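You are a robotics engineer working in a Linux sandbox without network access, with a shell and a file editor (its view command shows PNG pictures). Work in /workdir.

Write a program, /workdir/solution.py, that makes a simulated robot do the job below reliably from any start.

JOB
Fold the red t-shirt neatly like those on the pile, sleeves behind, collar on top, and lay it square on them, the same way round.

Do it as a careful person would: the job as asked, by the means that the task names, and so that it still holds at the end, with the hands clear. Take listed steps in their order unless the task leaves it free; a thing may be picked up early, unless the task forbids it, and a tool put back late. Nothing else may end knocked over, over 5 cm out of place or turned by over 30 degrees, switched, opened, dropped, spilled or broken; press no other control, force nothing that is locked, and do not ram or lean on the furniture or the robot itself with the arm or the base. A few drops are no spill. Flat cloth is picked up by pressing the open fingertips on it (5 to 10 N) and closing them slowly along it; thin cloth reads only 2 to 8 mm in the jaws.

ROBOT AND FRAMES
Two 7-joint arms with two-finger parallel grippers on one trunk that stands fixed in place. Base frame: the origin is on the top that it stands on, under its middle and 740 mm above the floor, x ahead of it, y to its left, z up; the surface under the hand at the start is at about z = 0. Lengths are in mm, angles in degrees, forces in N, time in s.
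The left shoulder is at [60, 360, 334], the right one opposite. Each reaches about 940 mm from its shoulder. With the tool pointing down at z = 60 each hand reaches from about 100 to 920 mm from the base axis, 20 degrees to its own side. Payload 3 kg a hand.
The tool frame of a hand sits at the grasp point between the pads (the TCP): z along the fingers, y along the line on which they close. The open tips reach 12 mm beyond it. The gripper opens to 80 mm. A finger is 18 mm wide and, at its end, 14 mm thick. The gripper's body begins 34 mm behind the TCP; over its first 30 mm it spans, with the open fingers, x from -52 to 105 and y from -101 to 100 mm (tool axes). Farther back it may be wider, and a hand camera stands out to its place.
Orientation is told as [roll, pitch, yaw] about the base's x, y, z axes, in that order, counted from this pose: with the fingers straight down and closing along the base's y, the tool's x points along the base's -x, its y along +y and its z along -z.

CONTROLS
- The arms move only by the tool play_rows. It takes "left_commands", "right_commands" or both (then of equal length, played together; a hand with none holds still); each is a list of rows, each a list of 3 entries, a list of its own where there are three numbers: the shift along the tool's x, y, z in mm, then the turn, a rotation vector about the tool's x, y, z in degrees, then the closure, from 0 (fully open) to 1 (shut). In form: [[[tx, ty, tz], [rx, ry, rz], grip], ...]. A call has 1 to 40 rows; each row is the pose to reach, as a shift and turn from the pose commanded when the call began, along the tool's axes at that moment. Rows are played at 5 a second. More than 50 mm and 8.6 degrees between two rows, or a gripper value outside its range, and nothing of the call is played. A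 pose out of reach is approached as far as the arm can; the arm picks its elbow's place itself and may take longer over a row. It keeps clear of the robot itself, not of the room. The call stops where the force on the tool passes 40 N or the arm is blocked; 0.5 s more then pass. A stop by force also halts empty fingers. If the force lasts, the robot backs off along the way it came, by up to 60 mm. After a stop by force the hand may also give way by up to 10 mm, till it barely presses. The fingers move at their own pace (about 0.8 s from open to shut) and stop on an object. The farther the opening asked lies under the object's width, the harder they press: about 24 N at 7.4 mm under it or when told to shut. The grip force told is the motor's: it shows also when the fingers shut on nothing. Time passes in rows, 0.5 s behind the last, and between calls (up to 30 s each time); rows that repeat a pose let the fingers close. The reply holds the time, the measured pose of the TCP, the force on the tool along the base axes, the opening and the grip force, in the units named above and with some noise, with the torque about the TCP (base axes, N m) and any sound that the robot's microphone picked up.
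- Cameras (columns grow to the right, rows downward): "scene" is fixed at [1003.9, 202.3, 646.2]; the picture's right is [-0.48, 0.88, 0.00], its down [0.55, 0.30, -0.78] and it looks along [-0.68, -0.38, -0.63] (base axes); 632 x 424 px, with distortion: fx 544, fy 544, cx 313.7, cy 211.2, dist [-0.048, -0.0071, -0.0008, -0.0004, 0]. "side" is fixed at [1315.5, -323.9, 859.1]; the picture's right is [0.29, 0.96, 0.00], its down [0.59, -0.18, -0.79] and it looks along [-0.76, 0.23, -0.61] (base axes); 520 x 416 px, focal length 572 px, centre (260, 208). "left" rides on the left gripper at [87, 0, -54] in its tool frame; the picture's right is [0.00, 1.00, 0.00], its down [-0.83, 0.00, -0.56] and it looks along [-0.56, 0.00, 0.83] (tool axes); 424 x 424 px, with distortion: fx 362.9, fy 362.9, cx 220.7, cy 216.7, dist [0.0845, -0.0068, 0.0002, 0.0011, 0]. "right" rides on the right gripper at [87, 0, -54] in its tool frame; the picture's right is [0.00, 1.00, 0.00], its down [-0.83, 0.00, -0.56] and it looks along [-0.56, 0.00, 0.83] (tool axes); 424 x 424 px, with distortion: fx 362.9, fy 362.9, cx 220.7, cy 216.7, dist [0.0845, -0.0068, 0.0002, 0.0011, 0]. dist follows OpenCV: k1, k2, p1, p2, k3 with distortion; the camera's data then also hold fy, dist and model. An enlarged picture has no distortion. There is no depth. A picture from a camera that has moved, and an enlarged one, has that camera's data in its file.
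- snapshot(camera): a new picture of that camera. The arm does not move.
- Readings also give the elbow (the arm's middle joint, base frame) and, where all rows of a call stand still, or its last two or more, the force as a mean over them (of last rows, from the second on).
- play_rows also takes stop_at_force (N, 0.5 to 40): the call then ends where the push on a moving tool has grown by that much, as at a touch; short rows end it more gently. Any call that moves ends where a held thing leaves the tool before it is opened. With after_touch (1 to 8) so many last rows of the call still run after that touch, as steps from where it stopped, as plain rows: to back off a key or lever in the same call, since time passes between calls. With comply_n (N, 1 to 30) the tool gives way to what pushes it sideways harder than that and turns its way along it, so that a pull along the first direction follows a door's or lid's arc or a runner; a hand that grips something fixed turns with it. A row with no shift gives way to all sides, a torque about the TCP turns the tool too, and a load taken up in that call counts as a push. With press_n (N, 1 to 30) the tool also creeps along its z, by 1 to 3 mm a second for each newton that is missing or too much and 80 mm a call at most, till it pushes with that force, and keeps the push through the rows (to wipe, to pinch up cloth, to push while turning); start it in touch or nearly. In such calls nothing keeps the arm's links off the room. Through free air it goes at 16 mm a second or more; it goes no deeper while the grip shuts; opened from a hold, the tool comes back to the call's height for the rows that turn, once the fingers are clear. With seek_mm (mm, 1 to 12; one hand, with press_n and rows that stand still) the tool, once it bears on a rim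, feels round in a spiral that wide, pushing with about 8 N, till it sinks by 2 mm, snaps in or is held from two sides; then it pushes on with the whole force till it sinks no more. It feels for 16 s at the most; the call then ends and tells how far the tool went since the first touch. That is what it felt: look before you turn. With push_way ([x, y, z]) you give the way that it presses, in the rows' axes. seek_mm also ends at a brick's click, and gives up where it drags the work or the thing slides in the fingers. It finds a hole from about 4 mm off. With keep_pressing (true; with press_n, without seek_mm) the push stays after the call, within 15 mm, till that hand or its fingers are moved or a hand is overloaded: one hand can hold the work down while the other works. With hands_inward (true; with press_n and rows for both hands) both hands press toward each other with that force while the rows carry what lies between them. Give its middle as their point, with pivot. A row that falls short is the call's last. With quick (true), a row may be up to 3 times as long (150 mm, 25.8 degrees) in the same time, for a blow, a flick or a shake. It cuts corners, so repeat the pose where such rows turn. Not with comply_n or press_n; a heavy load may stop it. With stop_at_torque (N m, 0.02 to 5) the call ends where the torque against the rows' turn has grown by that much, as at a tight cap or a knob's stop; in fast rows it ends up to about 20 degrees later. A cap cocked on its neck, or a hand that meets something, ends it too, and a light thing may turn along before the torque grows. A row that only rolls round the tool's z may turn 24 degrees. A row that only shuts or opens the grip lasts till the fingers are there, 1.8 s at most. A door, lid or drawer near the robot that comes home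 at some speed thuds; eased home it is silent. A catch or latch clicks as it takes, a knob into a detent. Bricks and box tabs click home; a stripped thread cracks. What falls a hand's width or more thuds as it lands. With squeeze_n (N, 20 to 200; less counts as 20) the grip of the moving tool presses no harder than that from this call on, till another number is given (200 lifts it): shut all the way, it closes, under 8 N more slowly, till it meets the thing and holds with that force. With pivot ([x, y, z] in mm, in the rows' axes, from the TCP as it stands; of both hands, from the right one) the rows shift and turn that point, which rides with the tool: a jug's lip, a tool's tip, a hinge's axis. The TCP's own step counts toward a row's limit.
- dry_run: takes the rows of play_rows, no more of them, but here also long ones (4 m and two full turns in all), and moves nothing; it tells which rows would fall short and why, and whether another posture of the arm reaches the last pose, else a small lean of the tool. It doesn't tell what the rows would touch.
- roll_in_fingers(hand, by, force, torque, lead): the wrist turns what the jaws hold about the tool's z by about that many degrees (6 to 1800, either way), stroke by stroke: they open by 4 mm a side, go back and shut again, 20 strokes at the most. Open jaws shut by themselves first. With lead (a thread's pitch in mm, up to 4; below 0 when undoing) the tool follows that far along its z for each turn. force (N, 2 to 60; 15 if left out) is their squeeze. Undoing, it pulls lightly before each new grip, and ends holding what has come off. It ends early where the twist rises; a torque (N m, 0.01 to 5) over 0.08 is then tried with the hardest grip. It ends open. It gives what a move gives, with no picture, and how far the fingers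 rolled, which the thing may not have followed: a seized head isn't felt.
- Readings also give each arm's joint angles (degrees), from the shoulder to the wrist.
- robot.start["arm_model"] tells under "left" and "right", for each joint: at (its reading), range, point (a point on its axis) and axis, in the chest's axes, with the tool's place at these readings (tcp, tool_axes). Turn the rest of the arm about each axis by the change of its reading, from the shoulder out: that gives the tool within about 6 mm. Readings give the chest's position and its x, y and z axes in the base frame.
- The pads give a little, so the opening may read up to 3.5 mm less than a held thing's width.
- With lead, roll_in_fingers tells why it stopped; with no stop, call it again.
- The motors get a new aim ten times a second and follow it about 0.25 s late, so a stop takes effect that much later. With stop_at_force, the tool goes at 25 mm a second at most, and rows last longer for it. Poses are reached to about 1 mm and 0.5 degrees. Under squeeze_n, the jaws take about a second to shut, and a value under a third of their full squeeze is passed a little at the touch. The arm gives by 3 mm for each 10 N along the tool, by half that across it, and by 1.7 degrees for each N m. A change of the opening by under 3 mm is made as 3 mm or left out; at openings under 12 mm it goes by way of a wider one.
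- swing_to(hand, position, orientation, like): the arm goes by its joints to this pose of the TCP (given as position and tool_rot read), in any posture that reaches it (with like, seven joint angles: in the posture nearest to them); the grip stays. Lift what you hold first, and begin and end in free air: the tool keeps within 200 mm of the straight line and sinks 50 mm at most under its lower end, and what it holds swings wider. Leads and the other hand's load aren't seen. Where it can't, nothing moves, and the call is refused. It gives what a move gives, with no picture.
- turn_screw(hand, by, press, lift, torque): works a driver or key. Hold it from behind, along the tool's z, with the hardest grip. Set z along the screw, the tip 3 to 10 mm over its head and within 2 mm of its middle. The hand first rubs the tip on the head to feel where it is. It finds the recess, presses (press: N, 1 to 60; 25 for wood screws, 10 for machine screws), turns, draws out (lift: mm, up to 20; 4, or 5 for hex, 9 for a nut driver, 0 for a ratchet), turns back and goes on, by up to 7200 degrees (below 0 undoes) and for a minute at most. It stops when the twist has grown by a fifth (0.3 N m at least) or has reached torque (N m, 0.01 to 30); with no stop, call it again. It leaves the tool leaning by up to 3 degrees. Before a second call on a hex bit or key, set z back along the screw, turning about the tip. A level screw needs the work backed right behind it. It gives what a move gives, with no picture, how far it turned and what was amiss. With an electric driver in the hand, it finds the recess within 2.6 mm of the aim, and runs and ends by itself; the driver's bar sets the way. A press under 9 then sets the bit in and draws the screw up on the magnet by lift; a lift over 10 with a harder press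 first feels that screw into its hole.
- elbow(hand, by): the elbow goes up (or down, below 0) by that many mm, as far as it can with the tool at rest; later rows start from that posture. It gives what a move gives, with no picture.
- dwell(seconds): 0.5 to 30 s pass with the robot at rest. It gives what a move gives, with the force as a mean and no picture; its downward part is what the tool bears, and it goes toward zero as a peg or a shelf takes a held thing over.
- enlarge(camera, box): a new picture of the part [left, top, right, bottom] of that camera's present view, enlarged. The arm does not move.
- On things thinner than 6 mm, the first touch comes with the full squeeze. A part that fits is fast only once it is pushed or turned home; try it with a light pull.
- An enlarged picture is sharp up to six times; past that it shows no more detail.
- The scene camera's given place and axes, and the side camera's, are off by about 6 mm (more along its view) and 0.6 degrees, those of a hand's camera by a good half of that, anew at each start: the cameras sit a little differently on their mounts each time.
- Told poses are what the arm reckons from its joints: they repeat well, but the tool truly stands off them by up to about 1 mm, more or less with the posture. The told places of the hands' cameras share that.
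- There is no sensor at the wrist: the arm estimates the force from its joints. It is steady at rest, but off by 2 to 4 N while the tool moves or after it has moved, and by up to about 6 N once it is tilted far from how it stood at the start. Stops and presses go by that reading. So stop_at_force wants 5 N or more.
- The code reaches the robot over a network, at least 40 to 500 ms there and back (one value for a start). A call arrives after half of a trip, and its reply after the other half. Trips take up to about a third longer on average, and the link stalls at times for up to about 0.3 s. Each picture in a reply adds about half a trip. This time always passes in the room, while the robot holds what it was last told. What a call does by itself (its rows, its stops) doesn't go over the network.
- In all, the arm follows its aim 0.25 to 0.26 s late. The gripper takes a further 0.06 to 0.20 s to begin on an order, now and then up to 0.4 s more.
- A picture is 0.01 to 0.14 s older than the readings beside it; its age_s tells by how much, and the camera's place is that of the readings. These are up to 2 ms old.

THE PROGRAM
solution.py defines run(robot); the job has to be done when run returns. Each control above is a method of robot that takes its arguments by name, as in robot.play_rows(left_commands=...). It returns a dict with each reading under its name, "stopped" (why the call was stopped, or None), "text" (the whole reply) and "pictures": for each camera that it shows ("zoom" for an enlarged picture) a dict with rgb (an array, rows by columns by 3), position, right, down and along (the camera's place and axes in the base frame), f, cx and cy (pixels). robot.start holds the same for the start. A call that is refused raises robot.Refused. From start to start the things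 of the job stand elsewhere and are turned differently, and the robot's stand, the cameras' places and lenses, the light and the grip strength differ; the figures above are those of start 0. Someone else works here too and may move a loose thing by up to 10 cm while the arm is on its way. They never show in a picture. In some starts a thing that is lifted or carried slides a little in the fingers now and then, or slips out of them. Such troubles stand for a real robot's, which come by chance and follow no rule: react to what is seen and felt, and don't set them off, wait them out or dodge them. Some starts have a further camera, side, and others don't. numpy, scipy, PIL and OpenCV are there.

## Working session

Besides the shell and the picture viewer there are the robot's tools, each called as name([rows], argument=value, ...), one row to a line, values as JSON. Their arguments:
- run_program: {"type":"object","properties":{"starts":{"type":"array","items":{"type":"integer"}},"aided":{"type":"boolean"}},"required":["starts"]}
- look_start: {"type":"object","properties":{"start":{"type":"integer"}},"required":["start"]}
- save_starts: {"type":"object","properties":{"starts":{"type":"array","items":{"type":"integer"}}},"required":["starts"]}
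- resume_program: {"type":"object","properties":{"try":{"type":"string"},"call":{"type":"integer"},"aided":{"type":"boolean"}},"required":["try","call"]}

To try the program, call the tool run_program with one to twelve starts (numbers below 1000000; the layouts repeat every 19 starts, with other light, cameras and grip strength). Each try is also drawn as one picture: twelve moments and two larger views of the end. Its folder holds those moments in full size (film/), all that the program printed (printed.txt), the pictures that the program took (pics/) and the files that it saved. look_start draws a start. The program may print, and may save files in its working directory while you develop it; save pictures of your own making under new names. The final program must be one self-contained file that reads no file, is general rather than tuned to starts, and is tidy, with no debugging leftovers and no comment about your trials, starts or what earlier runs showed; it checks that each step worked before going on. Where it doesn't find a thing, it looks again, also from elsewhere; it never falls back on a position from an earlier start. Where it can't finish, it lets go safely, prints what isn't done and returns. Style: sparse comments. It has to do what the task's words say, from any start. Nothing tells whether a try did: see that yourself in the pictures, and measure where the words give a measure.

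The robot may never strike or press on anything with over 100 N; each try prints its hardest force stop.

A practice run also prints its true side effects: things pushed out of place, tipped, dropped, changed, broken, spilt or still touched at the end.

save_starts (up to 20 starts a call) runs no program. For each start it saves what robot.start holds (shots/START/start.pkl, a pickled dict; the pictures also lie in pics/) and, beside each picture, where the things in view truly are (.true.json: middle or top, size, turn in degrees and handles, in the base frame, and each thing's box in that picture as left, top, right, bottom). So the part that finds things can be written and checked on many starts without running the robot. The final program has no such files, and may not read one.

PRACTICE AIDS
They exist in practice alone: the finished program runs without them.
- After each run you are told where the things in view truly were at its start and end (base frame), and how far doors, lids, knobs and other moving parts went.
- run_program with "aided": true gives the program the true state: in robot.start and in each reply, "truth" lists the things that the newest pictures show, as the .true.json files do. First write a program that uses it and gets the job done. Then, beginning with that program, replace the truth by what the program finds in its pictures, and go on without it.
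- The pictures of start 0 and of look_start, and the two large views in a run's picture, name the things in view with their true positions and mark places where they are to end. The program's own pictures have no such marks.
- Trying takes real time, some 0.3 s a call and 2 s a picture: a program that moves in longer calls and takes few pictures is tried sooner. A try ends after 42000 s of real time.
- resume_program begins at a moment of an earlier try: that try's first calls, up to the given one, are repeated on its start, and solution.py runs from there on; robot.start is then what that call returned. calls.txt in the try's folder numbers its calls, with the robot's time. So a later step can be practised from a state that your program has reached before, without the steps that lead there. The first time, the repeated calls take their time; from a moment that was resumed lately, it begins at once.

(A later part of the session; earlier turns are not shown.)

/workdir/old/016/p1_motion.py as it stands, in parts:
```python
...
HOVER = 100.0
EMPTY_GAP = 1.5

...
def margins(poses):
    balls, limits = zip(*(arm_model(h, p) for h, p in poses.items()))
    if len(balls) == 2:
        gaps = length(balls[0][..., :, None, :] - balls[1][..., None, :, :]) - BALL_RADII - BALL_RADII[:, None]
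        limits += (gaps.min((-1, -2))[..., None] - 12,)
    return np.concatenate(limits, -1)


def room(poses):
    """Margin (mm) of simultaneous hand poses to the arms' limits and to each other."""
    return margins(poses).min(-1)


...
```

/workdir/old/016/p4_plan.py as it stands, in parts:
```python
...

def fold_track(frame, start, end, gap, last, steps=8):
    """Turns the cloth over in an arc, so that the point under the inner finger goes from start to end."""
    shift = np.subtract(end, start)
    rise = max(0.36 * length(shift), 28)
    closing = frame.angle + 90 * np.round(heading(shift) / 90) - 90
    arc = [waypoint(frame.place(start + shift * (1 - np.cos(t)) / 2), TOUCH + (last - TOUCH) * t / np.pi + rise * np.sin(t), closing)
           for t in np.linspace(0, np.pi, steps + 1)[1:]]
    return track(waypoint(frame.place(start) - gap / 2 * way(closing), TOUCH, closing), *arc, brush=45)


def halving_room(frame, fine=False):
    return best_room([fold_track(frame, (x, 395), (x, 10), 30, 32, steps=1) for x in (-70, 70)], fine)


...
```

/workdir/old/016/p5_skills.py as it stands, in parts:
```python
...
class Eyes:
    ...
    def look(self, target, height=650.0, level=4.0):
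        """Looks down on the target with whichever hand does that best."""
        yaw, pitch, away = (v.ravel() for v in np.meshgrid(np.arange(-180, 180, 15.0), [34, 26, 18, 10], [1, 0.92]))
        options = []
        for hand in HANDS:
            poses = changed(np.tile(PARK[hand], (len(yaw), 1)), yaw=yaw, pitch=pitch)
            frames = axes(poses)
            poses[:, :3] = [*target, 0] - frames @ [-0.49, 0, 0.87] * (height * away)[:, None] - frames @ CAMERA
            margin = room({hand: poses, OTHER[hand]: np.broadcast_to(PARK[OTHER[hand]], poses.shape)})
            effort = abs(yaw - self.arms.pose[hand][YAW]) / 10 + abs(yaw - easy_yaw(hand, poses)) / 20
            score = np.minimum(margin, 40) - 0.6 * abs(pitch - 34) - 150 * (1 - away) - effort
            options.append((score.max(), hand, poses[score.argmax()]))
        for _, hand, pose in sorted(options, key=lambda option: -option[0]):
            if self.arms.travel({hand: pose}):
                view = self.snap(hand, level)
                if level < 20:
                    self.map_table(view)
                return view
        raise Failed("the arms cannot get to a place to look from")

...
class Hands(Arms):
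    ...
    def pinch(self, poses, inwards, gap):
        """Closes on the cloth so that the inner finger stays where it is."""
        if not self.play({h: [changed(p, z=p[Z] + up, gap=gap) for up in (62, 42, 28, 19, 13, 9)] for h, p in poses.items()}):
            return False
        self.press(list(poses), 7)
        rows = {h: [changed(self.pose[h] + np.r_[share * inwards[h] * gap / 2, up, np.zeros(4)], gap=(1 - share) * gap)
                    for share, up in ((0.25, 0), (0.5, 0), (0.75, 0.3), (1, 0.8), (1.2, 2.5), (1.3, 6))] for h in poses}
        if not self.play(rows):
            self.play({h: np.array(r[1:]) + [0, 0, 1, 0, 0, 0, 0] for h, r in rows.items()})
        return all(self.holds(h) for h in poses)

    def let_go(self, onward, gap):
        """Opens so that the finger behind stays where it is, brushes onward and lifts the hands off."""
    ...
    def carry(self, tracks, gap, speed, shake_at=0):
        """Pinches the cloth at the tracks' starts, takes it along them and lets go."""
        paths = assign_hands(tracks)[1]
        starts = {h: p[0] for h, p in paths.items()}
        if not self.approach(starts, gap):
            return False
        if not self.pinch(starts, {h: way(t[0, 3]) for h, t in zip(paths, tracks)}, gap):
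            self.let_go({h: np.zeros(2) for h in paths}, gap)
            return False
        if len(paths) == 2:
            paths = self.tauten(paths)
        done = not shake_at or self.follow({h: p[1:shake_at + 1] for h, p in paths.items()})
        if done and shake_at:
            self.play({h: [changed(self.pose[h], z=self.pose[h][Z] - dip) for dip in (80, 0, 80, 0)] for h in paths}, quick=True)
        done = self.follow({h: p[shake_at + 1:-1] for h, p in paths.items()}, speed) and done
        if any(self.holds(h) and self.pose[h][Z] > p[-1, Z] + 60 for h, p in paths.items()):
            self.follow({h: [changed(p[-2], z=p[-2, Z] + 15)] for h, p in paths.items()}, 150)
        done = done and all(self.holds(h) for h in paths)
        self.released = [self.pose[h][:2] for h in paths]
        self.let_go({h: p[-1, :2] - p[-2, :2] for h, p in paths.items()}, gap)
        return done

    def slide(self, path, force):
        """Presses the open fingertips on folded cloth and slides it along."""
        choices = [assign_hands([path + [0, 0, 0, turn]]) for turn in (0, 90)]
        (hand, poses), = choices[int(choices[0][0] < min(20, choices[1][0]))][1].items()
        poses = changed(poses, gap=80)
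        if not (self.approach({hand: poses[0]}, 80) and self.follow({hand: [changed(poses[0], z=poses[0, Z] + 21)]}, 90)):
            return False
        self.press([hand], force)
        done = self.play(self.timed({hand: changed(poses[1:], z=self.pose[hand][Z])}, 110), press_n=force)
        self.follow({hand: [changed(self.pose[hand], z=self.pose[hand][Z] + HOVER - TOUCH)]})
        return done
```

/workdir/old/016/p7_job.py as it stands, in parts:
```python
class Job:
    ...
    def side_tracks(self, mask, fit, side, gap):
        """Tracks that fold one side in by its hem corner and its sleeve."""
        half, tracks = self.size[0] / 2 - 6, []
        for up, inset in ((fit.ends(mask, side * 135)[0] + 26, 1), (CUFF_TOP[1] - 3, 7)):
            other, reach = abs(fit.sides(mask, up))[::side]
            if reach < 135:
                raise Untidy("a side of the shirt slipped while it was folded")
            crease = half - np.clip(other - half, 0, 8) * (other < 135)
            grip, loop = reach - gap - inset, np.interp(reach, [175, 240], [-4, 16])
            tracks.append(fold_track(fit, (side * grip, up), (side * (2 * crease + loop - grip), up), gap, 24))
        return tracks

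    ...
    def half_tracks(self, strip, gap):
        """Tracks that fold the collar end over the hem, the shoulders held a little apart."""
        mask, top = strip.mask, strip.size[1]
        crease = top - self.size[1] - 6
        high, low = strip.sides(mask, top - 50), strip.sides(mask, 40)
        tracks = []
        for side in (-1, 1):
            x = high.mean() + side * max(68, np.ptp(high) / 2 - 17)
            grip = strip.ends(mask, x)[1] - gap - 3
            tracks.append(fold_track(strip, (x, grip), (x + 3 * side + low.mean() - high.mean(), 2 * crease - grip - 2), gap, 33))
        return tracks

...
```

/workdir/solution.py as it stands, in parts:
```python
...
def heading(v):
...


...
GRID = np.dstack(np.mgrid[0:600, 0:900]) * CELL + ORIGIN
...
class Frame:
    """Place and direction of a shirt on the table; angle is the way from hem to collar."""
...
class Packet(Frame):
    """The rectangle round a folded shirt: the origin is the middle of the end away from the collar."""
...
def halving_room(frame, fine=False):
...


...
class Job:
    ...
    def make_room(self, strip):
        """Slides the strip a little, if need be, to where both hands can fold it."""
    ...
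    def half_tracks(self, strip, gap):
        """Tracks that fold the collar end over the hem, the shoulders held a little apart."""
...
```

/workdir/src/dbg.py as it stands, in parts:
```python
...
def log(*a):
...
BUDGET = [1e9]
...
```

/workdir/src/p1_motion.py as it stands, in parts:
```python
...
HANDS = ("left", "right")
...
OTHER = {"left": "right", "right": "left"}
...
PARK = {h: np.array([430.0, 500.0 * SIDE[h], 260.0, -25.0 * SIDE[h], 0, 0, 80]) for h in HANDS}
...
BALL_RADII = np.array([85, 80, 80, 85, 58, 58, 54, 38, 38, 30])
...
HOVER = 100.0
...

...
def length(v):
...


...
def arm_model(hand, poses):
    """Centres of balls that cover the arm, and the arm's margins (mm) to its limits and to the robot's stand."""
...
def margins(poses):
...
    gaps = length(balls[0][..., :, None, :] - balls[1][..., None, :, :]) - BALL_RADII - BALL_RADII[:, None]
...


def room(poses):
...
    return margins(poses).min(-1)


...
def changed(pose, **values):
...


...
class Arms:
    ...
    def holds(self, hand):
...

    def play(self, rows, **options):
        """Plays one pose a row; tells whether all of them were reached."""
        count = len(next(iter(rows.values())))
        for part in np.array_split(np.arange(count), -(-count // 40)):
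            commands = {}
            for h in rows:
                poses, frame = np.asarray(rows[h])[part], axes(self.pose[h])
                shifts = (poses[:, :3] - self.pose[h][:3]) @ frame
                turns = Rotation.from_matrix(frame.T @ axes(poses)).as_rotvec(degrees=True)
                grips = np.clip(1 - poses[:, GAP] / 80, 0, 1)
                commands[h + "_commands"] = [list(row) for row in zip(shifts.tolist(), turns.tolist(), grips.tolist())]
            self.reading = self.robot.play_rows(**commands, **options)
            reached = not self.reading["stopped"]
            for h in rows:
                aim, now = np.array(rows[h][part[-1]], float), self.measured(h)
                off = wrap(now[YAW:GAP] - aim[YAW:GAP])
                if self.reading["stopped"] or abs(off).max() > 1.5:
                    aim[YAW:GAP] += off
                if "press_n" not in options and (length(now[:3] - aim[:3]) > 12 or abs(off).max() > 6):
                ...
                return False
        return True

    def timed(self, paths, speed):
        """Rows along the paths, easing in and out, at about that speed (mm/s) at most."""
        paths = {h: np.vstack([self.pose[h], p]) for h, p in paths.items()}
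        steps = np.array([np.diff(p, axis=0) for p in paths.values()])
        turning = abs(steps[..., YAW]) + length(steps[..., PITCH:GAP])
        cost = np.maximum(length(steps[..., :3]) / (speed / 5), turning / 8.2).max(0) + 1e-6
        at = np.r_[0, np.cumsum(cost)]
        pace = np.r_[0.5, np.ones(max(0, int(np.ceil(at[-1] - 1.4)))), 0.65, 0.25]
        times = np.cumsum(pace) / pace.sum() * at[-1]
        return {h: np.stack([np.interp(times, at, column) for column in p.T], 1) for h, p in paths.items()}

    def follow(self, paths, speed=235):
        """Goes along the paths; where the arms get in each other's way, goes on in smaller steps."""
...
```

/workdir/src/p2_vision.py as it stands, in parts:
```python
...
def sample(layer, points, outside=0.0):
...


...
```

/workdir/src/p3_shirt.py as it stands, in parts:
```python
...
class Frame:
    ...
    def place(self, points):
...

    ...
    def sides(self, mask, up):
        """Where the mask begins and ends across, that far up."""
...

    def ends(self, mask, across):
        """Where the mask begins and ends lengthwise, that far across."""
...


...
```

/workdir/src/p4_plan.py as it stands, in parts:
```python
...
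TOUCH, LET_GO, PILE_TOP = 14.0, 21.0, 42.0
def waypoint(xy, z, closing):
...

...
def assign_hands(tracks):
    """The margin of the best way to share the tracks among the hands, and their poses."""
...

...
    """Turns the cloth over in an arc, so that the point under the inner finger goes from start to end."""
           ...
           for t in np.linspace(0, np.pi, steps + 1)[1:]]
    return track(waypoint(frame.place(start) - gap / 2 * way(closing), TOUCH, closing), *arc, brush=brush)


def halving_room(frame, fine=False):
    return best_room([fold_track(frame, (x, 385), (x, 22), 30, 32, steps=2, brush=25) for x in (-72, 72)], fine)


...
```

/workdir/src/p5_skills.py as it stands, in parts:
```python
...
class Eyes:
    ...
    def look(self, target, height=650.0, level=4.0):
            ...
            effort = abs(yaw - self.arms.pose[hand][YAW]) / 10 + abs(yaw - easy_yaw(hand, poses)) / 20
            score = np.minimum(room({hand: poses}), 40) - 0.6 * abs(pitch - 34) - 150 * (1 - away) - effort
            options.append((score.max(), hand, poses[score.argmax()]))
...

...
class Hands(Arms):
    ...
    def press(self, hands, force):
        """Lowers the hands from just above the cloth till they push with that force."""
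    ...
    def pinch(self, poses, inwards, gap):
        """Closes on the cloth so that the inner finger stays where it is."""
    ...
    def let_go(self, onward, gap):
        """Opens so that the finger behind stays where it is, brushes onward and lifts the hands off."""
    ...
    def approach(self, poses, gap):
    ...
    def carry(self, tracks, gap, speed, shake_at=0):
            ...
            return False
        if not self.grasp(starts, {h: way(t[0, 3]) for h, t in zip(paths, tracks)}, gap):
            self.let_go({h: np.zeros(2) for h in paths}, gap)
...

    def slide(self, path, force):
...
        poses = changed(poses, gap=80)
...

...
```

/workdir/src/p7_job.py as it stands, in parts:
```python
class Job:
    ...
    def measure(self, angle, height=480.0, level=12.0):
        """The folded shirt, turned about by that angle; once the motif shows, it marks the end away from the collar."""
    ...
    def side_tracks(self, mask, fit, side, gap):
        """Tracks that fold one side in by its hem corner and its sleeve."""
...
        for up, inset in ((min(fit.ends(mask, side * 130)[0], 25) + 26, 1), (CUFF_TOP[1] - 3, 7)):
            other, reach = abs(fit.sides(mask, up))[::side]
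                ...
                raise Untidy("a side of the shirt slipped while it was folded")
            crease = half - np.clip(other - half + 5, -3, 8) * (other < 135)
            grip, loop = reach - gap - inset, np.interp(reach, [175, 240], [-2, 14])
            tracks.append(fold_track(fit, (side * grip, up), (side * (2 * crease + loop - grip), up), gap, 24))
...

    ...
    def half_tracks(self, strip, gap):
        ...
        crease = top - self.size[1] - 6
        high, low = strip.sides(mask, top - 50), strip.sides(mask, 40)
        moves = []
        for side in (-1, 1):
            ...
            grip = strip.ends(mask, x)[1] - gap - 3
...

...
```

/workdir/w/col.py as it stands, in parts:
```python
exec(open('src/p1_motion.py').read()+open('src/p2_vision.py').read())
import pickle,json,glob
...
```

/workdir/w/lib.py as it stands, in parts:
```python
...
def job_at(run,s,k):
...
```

```bash
cd /workdir; python3 - <<'E'
import re
def sub(f,a,b):
    s=open(f).read(); assert s.count(a)==1,(f,a,s.count(a)); open(f,'w').write(s.replace(a,b))
p1,p4,p5,p7=('src/p1_motion.py','src/p4_plan.py','src/p5_skills.py','src/p7_job.py')
sub(p1,'EMPTY_GAP = 1.5','EMPTY_GAP = 0.8')
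sub(p1,'''    balls, limits = zip(*(arm_model(h, p) for h, p in poses.items()))
    if len(balls) == 2:
        gaps = length(balls[0][..., :, None, :] - balls[1][..., None, :, :]) - BALL_RADII - BALL_RADII[:, None]
        limits += (gaps.min((-1, -2))[..., None] - 12,)
    return np.concatenate(limits, -1)
''','''    balls, limits = zip(*(arm_model(h, poses.get(h, PARK[h])) for h in HANDS))
    gaps = length(balls[0][..., :, None, :] - balls[1][..., None, :, :]) - BALL_RADII - BALL_RADII[:, None]
    return np.concatenate([limit for h, limit in zip(HANDS, limits) if h in poses] + [gaps.min((-1, -2))[..., None] - 12], -1)
''')
sub(p1,'''"""Margin (mm) of simultaneous hand poses to the arms' limits and to each other."""''','''"""Margin (mm) of simultaneous hand poses to the arms' limits and to each other; a hand with no pose is parked."""''')
sub(p5,'''            margin = room({hand: poses, OTHER[hand]: np.broadcast_to(PARK[OTHER[hand]], poses.shape)})
''','')
sub(p5,'np.minimum(margin, 40) - 0.6','np.minimum(room({hand: poses}), 40) - 0.6')
sub(p5,'''        return all(self.holds(h) for h in poses)

''','''        return True

    def grasp(self, poses, inwards, gap):
        """Pinches with the hands; one that comes up empty tries again with a deeper bite."""
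        for deeper in (0, 8, 16):
            if not self.pinch({h: p + np.r_[inwards[h] * deeper / 2, np.zeros(5)] for h, p in poses.items()}, inwards, gap + deeper):
                break
            poses = {h: p for h, p in poses.items() if not self.holds(h)}
            if not poses:
                return True
            self.let_go({h: -inwards[h] * gap / 2 for h in poses}, gap)
        return False

''')
sub(p5,'if not self.pinch(starts, {','if not self.grasp(starts, {')
sub(p5,'''        """Presses the open fingertips on folded cloth and slides it along."""
        choices = [assign_hands([path + [0, 0, 0, turn]]) for turn in (0, 90)]
        (hand, poses), = choices[int(choices[0][0] < min(20, choices[1][0]))][1].items()''','''        """Presses the open fingertips on folded cloth, side by side if possible, and slides it along."""
        choices = [assign_hands([path + [0, 0, 0, turn]]) for turn in (90, 0)]
        (hand, poses), = choices[int(choices[0][0] < min(5, choices[1][0]))][1].items()''')
open(p5,'a').write('''
    def smooth(self, spots):
        """Presses the fingertips on the cloth at each spot and spreads them."""
        (hand, poses), = assign_hands([spots])[1].items()
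        arrived = self.approach({hand: poses[0]}, 44)
        for pose in changed(poses, gap=44):
            if arrived and self.follow({hand: [changed(pose, z=pose[Z] + up) for up in (60, 21)]}, 120):
                self.press([hand], 5)
                stages = ((53, 0), (62, 0), (71, 0.5), (80, 1), (80, 2), (80, 8), (80, 30), (80, 60))
                self.play({hand: [changed(self.pose[hand], z=self.pose[hand][Z] + up, gap=gap) for gap, up in stages]})
''')
sub(p4,'def fold_track(frame, start, end, gap, last, steps=8):','def fold_track(frame, start, end, gap, last, steps=8, brush=45.0):')
sub(p4,'*arc, brush=45)','*arc, brush=brush)')
sub(p4,'(x, 395), (x, 10), 30, 32, steps=1) for x in (-70, 70)','(x, 385), (x, 22), 30, 32, steps=2, brush=25) for x in (-72, 72)')
sub(p7,'half, tracks = self.size[0] / 2 - 6, []','half, tracks = self.size[0] / 2, []')
sub(p7,'((fit.ends(mask, side * 135)[0] + 26, 1),','((min(fit.ends(mask, side * 130)[0], 25) + 26, 1),')
sub(p7,'np.clip(other - half, 0, 8)','np.clip(other - half + 5, -3, 8)')
sub(p7,'[175, 240], [-4, 16])','[175, 240], [-2, 14])')
sub(p7,'''            tracks.append(fold_track(strip, (x, grip), (x + 3 * side + low.mean() - high.mean(), 2 * crease - grip - 2), gap, 33))
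        return tracks''','''            moves.append([(x, grip), (x + 3 * side + low.mean() - high.mean(), 2 * crease - grip - 2)])
        brush = np.clip(sample(self.eyes.clearance, strip.place(moves)[:, 1]).min() - 22, gap / 2, 35)
        return [fold_track(strip, start, end, gap, 33, brush=brush) for start, end in moves]''')
sub(p7,'''strip.sides(mask, 40)
        tracks = []''','''strip.sides(mask, 40)
        moves = []''')
E
cat > src/exp.py <<'E'
BUDGET[0] = 480
class Job(Job):
    def square_up(self):
        pile = self.eyes.pile
        view, packet = self.measure(pile.angle, 480, PILE_TOP + 12)
        if length(packet.middle - pile.middle) < 40:
            log('>> smooth')
            self.hands.smooth(waypoint(packet.place([[0, 75], [0, 150]]), PILE_TOP + TOUCH + 2, packet.angle + 90))
        super().square_up()
E
cat w/t22.py; cat w/mock.py | head -50
```

```text
exec(open('/workdir/w/lib.py').read())
np.set_printoptions(linewidth=200)
import time
def sides_room(frame,fine):
    return np.min([best_room([fold_track(frame, (side * 130, 25), (side * 36, 25), 28, LET_GO, steps=1),
                        fold_track(frame, (side * 175, 337), (side * 20, 337), 28, LET_GO, steps=1)], fine) for side in (1, -1)],0)
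def hr(frame):
    T=[fold_track(frame, (x, 382), (x*1.04, 24), 30, 33, steps=1) for x in (-71, 71)]
    for t in T: t[...,-1,:]=t[...,-2,:]+(t[...,-1,:]-t[...,-2,:])*20/45
    return best_room(T, True)
for s,k in ((40,19),(29,16),(25,17),(24,14),(26,17),(20,13)):
    j,v,o=job_at('016',s,k); cl=j.eyes.clearance
    F,c=placements(cl,np.array([[-92,-35],[92,-35],[92,425],[-92,425.]]),keep=99999); m=c>0; F,c=F[m],c[m]
    i=np.random.default_rng(0).permutation(len(c))[:5000]; F,c=F[i],c[i]
    h=hr(F); good=h>-5; F,c,h=F[good],c[good],h[good]
    c2=sample(cl,F[:,None].place(rim_of(np.clip(PATTERN,[-195,0],[195,999]))),-99).min(1); sr=sides_room(F,True)
    print('start',s)
    for a in range(-180,180,15):
        m=abs(wrap(F.angle-a))<8
        if m.any():
            i=np.where(m,np.minimum(h,c+20),-99).argmax(); b=np.where(m,np.min([h,sr,c2+10],0),-99); k=b.argmax()
            if h[i]>8: print('  ',a,'half',round(h[i]),F[i].place([0,218]).round(),'| all',round(b[k]),F[k].place([0,218]).round(),round(h[k]),round(sr[k]),round(c2[k]))
# kinematic stand-in for the robot: catches crashes and refused rows only.  usage: mock.py START [layout]
import os,pickle,json,sys,glob,numpy as np,cv2,shutil
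S=int(sys.argv[1]); d=f"/tmp/{os.environ.get('RUN','000')}_start{S}"; shutil.rmtree(d,ignore_errors=True); os.makedirs(d); os.chdir(d)
G={}; exec(compile(open('/workdir/solution.py').read(),'/workdir/solution.py','exec'),G)
from scipy.spatial.transform import Rotation as Ro
H={'__name__':'x'}; exec(open('/workdir/w/tplan.py').read(),H)
free=H['freemap'](np.array([0,0]),0); F=G['Frame']([245,0],0); PT=G['PATTERN']; PL=G['Frame']([618,-560],90)
fold=np.array([[-88,0],[88,0],[88,200],[52,222],[20,208],[-20,208],[-52,222],[-88,200]])
stages=[(0,4),(0,5),(6,6),(4,8),(0,7),F.place(PT),F.place(np.minimum(PT,[90,999])),F.place(np.clip(PT,[-90,0],[90,999])),F.place(fold)]+[F.place(fold)]*(len(sys.argv)>2)+[PL.place(fold)]
class R:
    Refused=RuntimeError
    def __init__(s):
        s.start=pickle.load(open('/workdir/shots/0/start.pkl','rb')); s.r=dict(s.start); s.k=0; s.r['pictures']={}; s.r['text']='clock'
    def play_rows(s,**kw):
        for h in('left','right'):
            rows=kw.get(h+'_commands')
            if not rows: continue
            json.dumps(kw); assert len(rows)<=40
            P=np.array([[0,0,0]]+[r[0] for r in rows]); Q=Ro.from_rotvec([[0,0,0]]+[r[1] for r in rows],degrees=True)
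            k=3 if kw.get('quick') else 1
            assert np.linalg.norm(np.diff(P,axis=0),axis=1).max()<=50*k and np.degrees((Q[:-1].inv()*Q[1:]).magnitude()).max()<=8.6*k
            R0=Ro.from_euler('xyz',s.r[h+'_tool_rot'],degrees=True).as_matrix()*[-1,1,-1]
            s.r[h+'_position']=(s.r[h+'_position']+R0@P[-1]).round(1).tolist()
            if 'press_n' in kw: s.r[h+'_position'][2]-=8
            s.r[h+'_tool_rot']=Ro.from_matrix(R0@Q[-1].as_matrix()*[-1,1,-1]).as_euler('xyz',degrees=True).tolist()
            s.r[h+'_grip_width']=max(3,80*(1-rows[-1][2])); s.r[h+'_ft_force']=[0,0,kw.get('press_n',0)]; n=len(rows)
            s.r[h+'_elbow']=G['arm_model'](h,np.array([*s.r[h+'_position'],*s.r[h+'_tool_rot'][::-1],0]))[0][0].tolist()
        s.k+=7<=kw.get('press_n',0)<8.5
        if kw.get('press_n')==9 and np.linalg.norm(P[-1])>100: stages[8]=G['Frame'](PL.place([0,272]),90).place(fold)
        s.r['clock']=round(s.r['clock']+0.7+n/5,1); return dict(s.r)
    def snapshot(s,camera):
        h=camera if camera in('left','right') else 'left'; R0=Ro.from_euler('xyz',s.r[h+'_tool_rot'],degrees=True).as_matrix()*[-1,1,-1]
        p=dict(position=s.r[h+'_position']+R0@[87,0,-54],right=R0@[0,1,0],down=R0@[-.828,0,-.561],along=R0@[-.561,0,.828],f=363.,cx=212.,cy=212.)
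        im=np.where(free[...,None],[200,150,100],[150,140,130]).astype(np.uint8)
        cv2.fillPoly(im,[H['px'](PL.place(fold))],(100,130,160))
        st=stages[min(s.k,len(stages)-1)]
        if isinstance(st,tuple):
            v=H['View'](H['look']('005',*st)['pic']); im[v.shirt]=v.rgb[v.shirt]
        else: cv2.fillPoly(im,[H['px'](st)],(170,70,60))
        if s.k>=8: cv2.circle(im,tuple(map(int,H['px'](0.6*st[:2].mean(0)+0.4*st.mean(0)))),14,(230,225,215),-1)
        v,u=np.mgrid[0:424,0:424]; d=p['along']+((u-212)/363)[...,None]*p['right']+((v-212)/363)[...,None]*p['down']
        q=((p['position'][:2]-d[...,:2]*(p['position'][2]-(50 if s.k>=len(stages)-1 else 5))/d[...,2:]-G['ORIGIN'])/2).astype(np.float32)
        p['rgb']=cv2.remap(im,q[...,1],q[...,0],1); return {'pictures':{h:p,'zoom':p}}
    def enlarge(s,camera,box): return s.snapshot(camera)
G['run'](R())
os.system("grep -v '^ #' log.txt; tail -1 log.txt")
```

```bash
cd /workdir; cat src/p*.py src/dbg.py src/exp.py > solution.py; (timeout 500 python3 w/mock.py 0 | tail -8 | cut -c1-200) & cat > w/t33.py <<'E'
exec(open('/workdir/w/lib.py').read())
for a in sys.argv[2:]:
    s,k=map(int,a.split(':')); j,v,o=job_at(sys.argv[1],s,k); t=o['truth']
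    strip=Packet(v.shirt,heading(np.array(t['neck'][:2])-GRID[v.shirt].mean(0)))
    m,P=assign_hands(j.half_tracks(strip,30))
    def sl(strip,mid,ang,h):
        print('   -> slide',(mid-strip.middle).round(),round(ang-strip.angle),halving_room(Frame(Frame(mid,ang).place([0,-strip.size[1]/2]),ang)[None],True).round()); return None,strip
    j.slide=sl
    print(a,round(m),halving_room(strip[None],True).round(),{h[0]:p[[0,-2],:6].round().astype(int).tolist() for h,p in P.items()},'brush',round(length(P['left'][-1,:2]-P['left'][-2,:2])))
    j.make_room(strip)
E
python3 w/t33.py 016 20:13 24:14 24:28 25:17 26:17 27:11 28:20 29:16 32:14 36:19 37:12 40:19; wait
```

```text
20:13 16 [17.] {'r': [[299, -80, 14, 118, -14, 0], [662, 37, 33, 108, -8, 0]], 'l': [[259, 54, 14, -72, 1, 0], [616, 175, 33, -72, -8, 0]]} brush 35
24:14 16 [17.] {'l': [[584, 149, 14, -75, -8, 0], [206, 53, 33, -78, -1, 12]], 'r': [[621, 18, 14, 105, -8, 0], [240, -85, 33, 108, -5, 5]]} brush 35
24:28 14 [19.] {'l': [[584, 141, 14, -76, -8, 0], [201, 49, 33, -75, -1, 12]], 'r': [[617, 9, 14, 104, -8, 0], [234, -89, 33, 103, -3, 6]]} brush 35
25:17 7 [9.] {'r': [[203, -95, 14, 66, 7, 0], [578, -202, 33, 75, -8, 0]], 'l': [[236, 37, 14, -117, -14, 0], [616, -65, 33, -105, -8, 0]]} brush 35
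26:17 18 [18.] {'l': [[651, -54, 14, -104, -8, 0], [278, 47, 33, -104, -5, -2]], 'r': [[623, -187, 14, 76, -8, 0], [238, -89, 33, 76, -3, 9]]} brush 35
27:11 15 [13.] {'r': [[251, -66, 14, 75, 4, 0], [626, -170, 33, 75, -8, 0]], 'l': [[286, 65, 14, -117, -14, 0], [662, -33, 33, -105, -8, 0]]} brush 35
28:20 18 [18.] {'l': [[651, -67, 14, -106, -8, 0], [274, 44, 33, -115, -14, -3]], 'r': [[608, -196, 14, 74, -8, 0], [238, -94, 33, 74, 4, 1]]} brush 35
29:16 13 [8.] {'r': [[147, -13, 14, 42, 1, 0], [415, -295, 33, 45, 1, 0]], 'l': [[260, 94, 14, -147, -8, 0], [527, -178, 33, -135, -8, 0]]} brush 22
32:14 9 [11.] {'r': [[209, -64, 14, 65, 4, 0], [587, -174, 33, 74, -8, 0]], 'l': [[248, 66, 14, -118, -14, 0], [626, -38, 33, -106, -8, 0]]} brush 35
36:19 18 [20.] {'l': [[620, -75, 14, -117, -8, 0], [272, 106, 33, -120, -6, -2]], 'r': [[560, -196, 14, 63, -8, 0], [208, -21, 33, 63, 1, 0]]} brush 35
37:12 7 [11.] {'r': [[161, 22, 14, 32, -5, 0], [452, -272, 33, 44, -2, 0]], 'l': [[278, 106, 14, -141, -14, 0], [546, -156, 33, -136, -8, 0]]} brush 15
40:19 11 [9.] {'r': [[174, 12, 14, 35, -2, 0], [436, -272, 33, 44, -2, 0]], 'l': [[277, 114, 14, -147, -14, 0], [545, -169, 33, -136, -8, 0]]} brush 18
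>> carry stack 38 {'r': [[618, -280, 17, 0, 0], [618, -538, 75, 0, 0]]}
== look 19 shirt call114 t270
   measured [617, -450] 90 [176, 222] 0.96 bulge 0 True 2444.0 [[-87, 87], [-87, 87], [-87, 87], [-87, 87]]
>> smooth
== look 20 shirt call125 t288
   measured [618, -449] 90 [178, 220] 0.958 bulge 0 True 2448.0 [[-88, 88], [-88, 88], [-88, 88], [-88, 88]]
DONE
 #128 travel n14 R17 t291.6 l[430, 500] z260.0 w80.0 F0 r[430, -500] z260.0 w80.0 F0 
```

```bash
cd /workdir; (time python3 w/t24.py 016 25:6 26:24 40:15 29:12) 2>&1 | cut -c1-220 & (python3 w/t24.py 016 37:8 25:14 20:5 29:5 2>&1| cut -c1-220); wait; mkdir -p old/017; cp src/* old/017/
```

```text
37:8 flat False up False ['hang', 'ends'] ['sho0+'] shoulders 17 {'r': [[272, -162, 14, 91, 17], [130, -61, 21, 45, 18]], 'l': [[266, 108, 14, -89, 6], [321, 130, 21, -135, 9]]} 3
25:14 flat False up False ['corners', 'shoulders'] ['hem0+'] hem 18 {'l': [[604, 112, 14, -88, 0], [623, 23, 21, -105, 0]], 'r': [[612, -152, 14, 92, 0], [552, -243, 21, 75, 0]]} 3
20:5 flat False up False [] [] hang 40 {'l': [[492, 4, 14, -78, 0], [673, 155, 21, -75, 0]]} 1
29:5 flat False up True [] [] hang 33 {'r': [[386, -64, 14, 25, 0], [300, 155, 21, 22, 0]]} 1
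25:6 flat False up False ['hang'] [] hang 37 {'l': [[574, -32, 14, -31, 0], [368, -303, 21, -30, 0]]} 1
26:24 flat False up False ['hang'] [] hang 28 {'l': [[444, 2, 14, -34, 0], [653, 180, 21, -38, 0]]} 1
40:15 flat False up False ['shoulders', 'shoulders'] ['hem0+'] hem -3 {'l': [[572, -128, 14, 49, 0], [596, -107, 21, 45, 0]], 'r': [[388, -338, 14, 49, 5], [399, -304, 21, 45, 2]]} 4
29:12 flat False up False ['corners', 'hem'] ['sho0+'] shoulders 17 {'r': [[164, -26, 14, 31, 5], [129, -79, 21, 45, 18]], 'l': [[398, 116, 14, -149, 0], [323, 115, 21, -132, 6]]} 3

real	0m10.059s
user	0m9.343s
sys	0m0.639s
```

```bash
cd /workdir
cat src/p*.py src/dbg.py src/exp.py > solution.py
```

```text
(no output)
```

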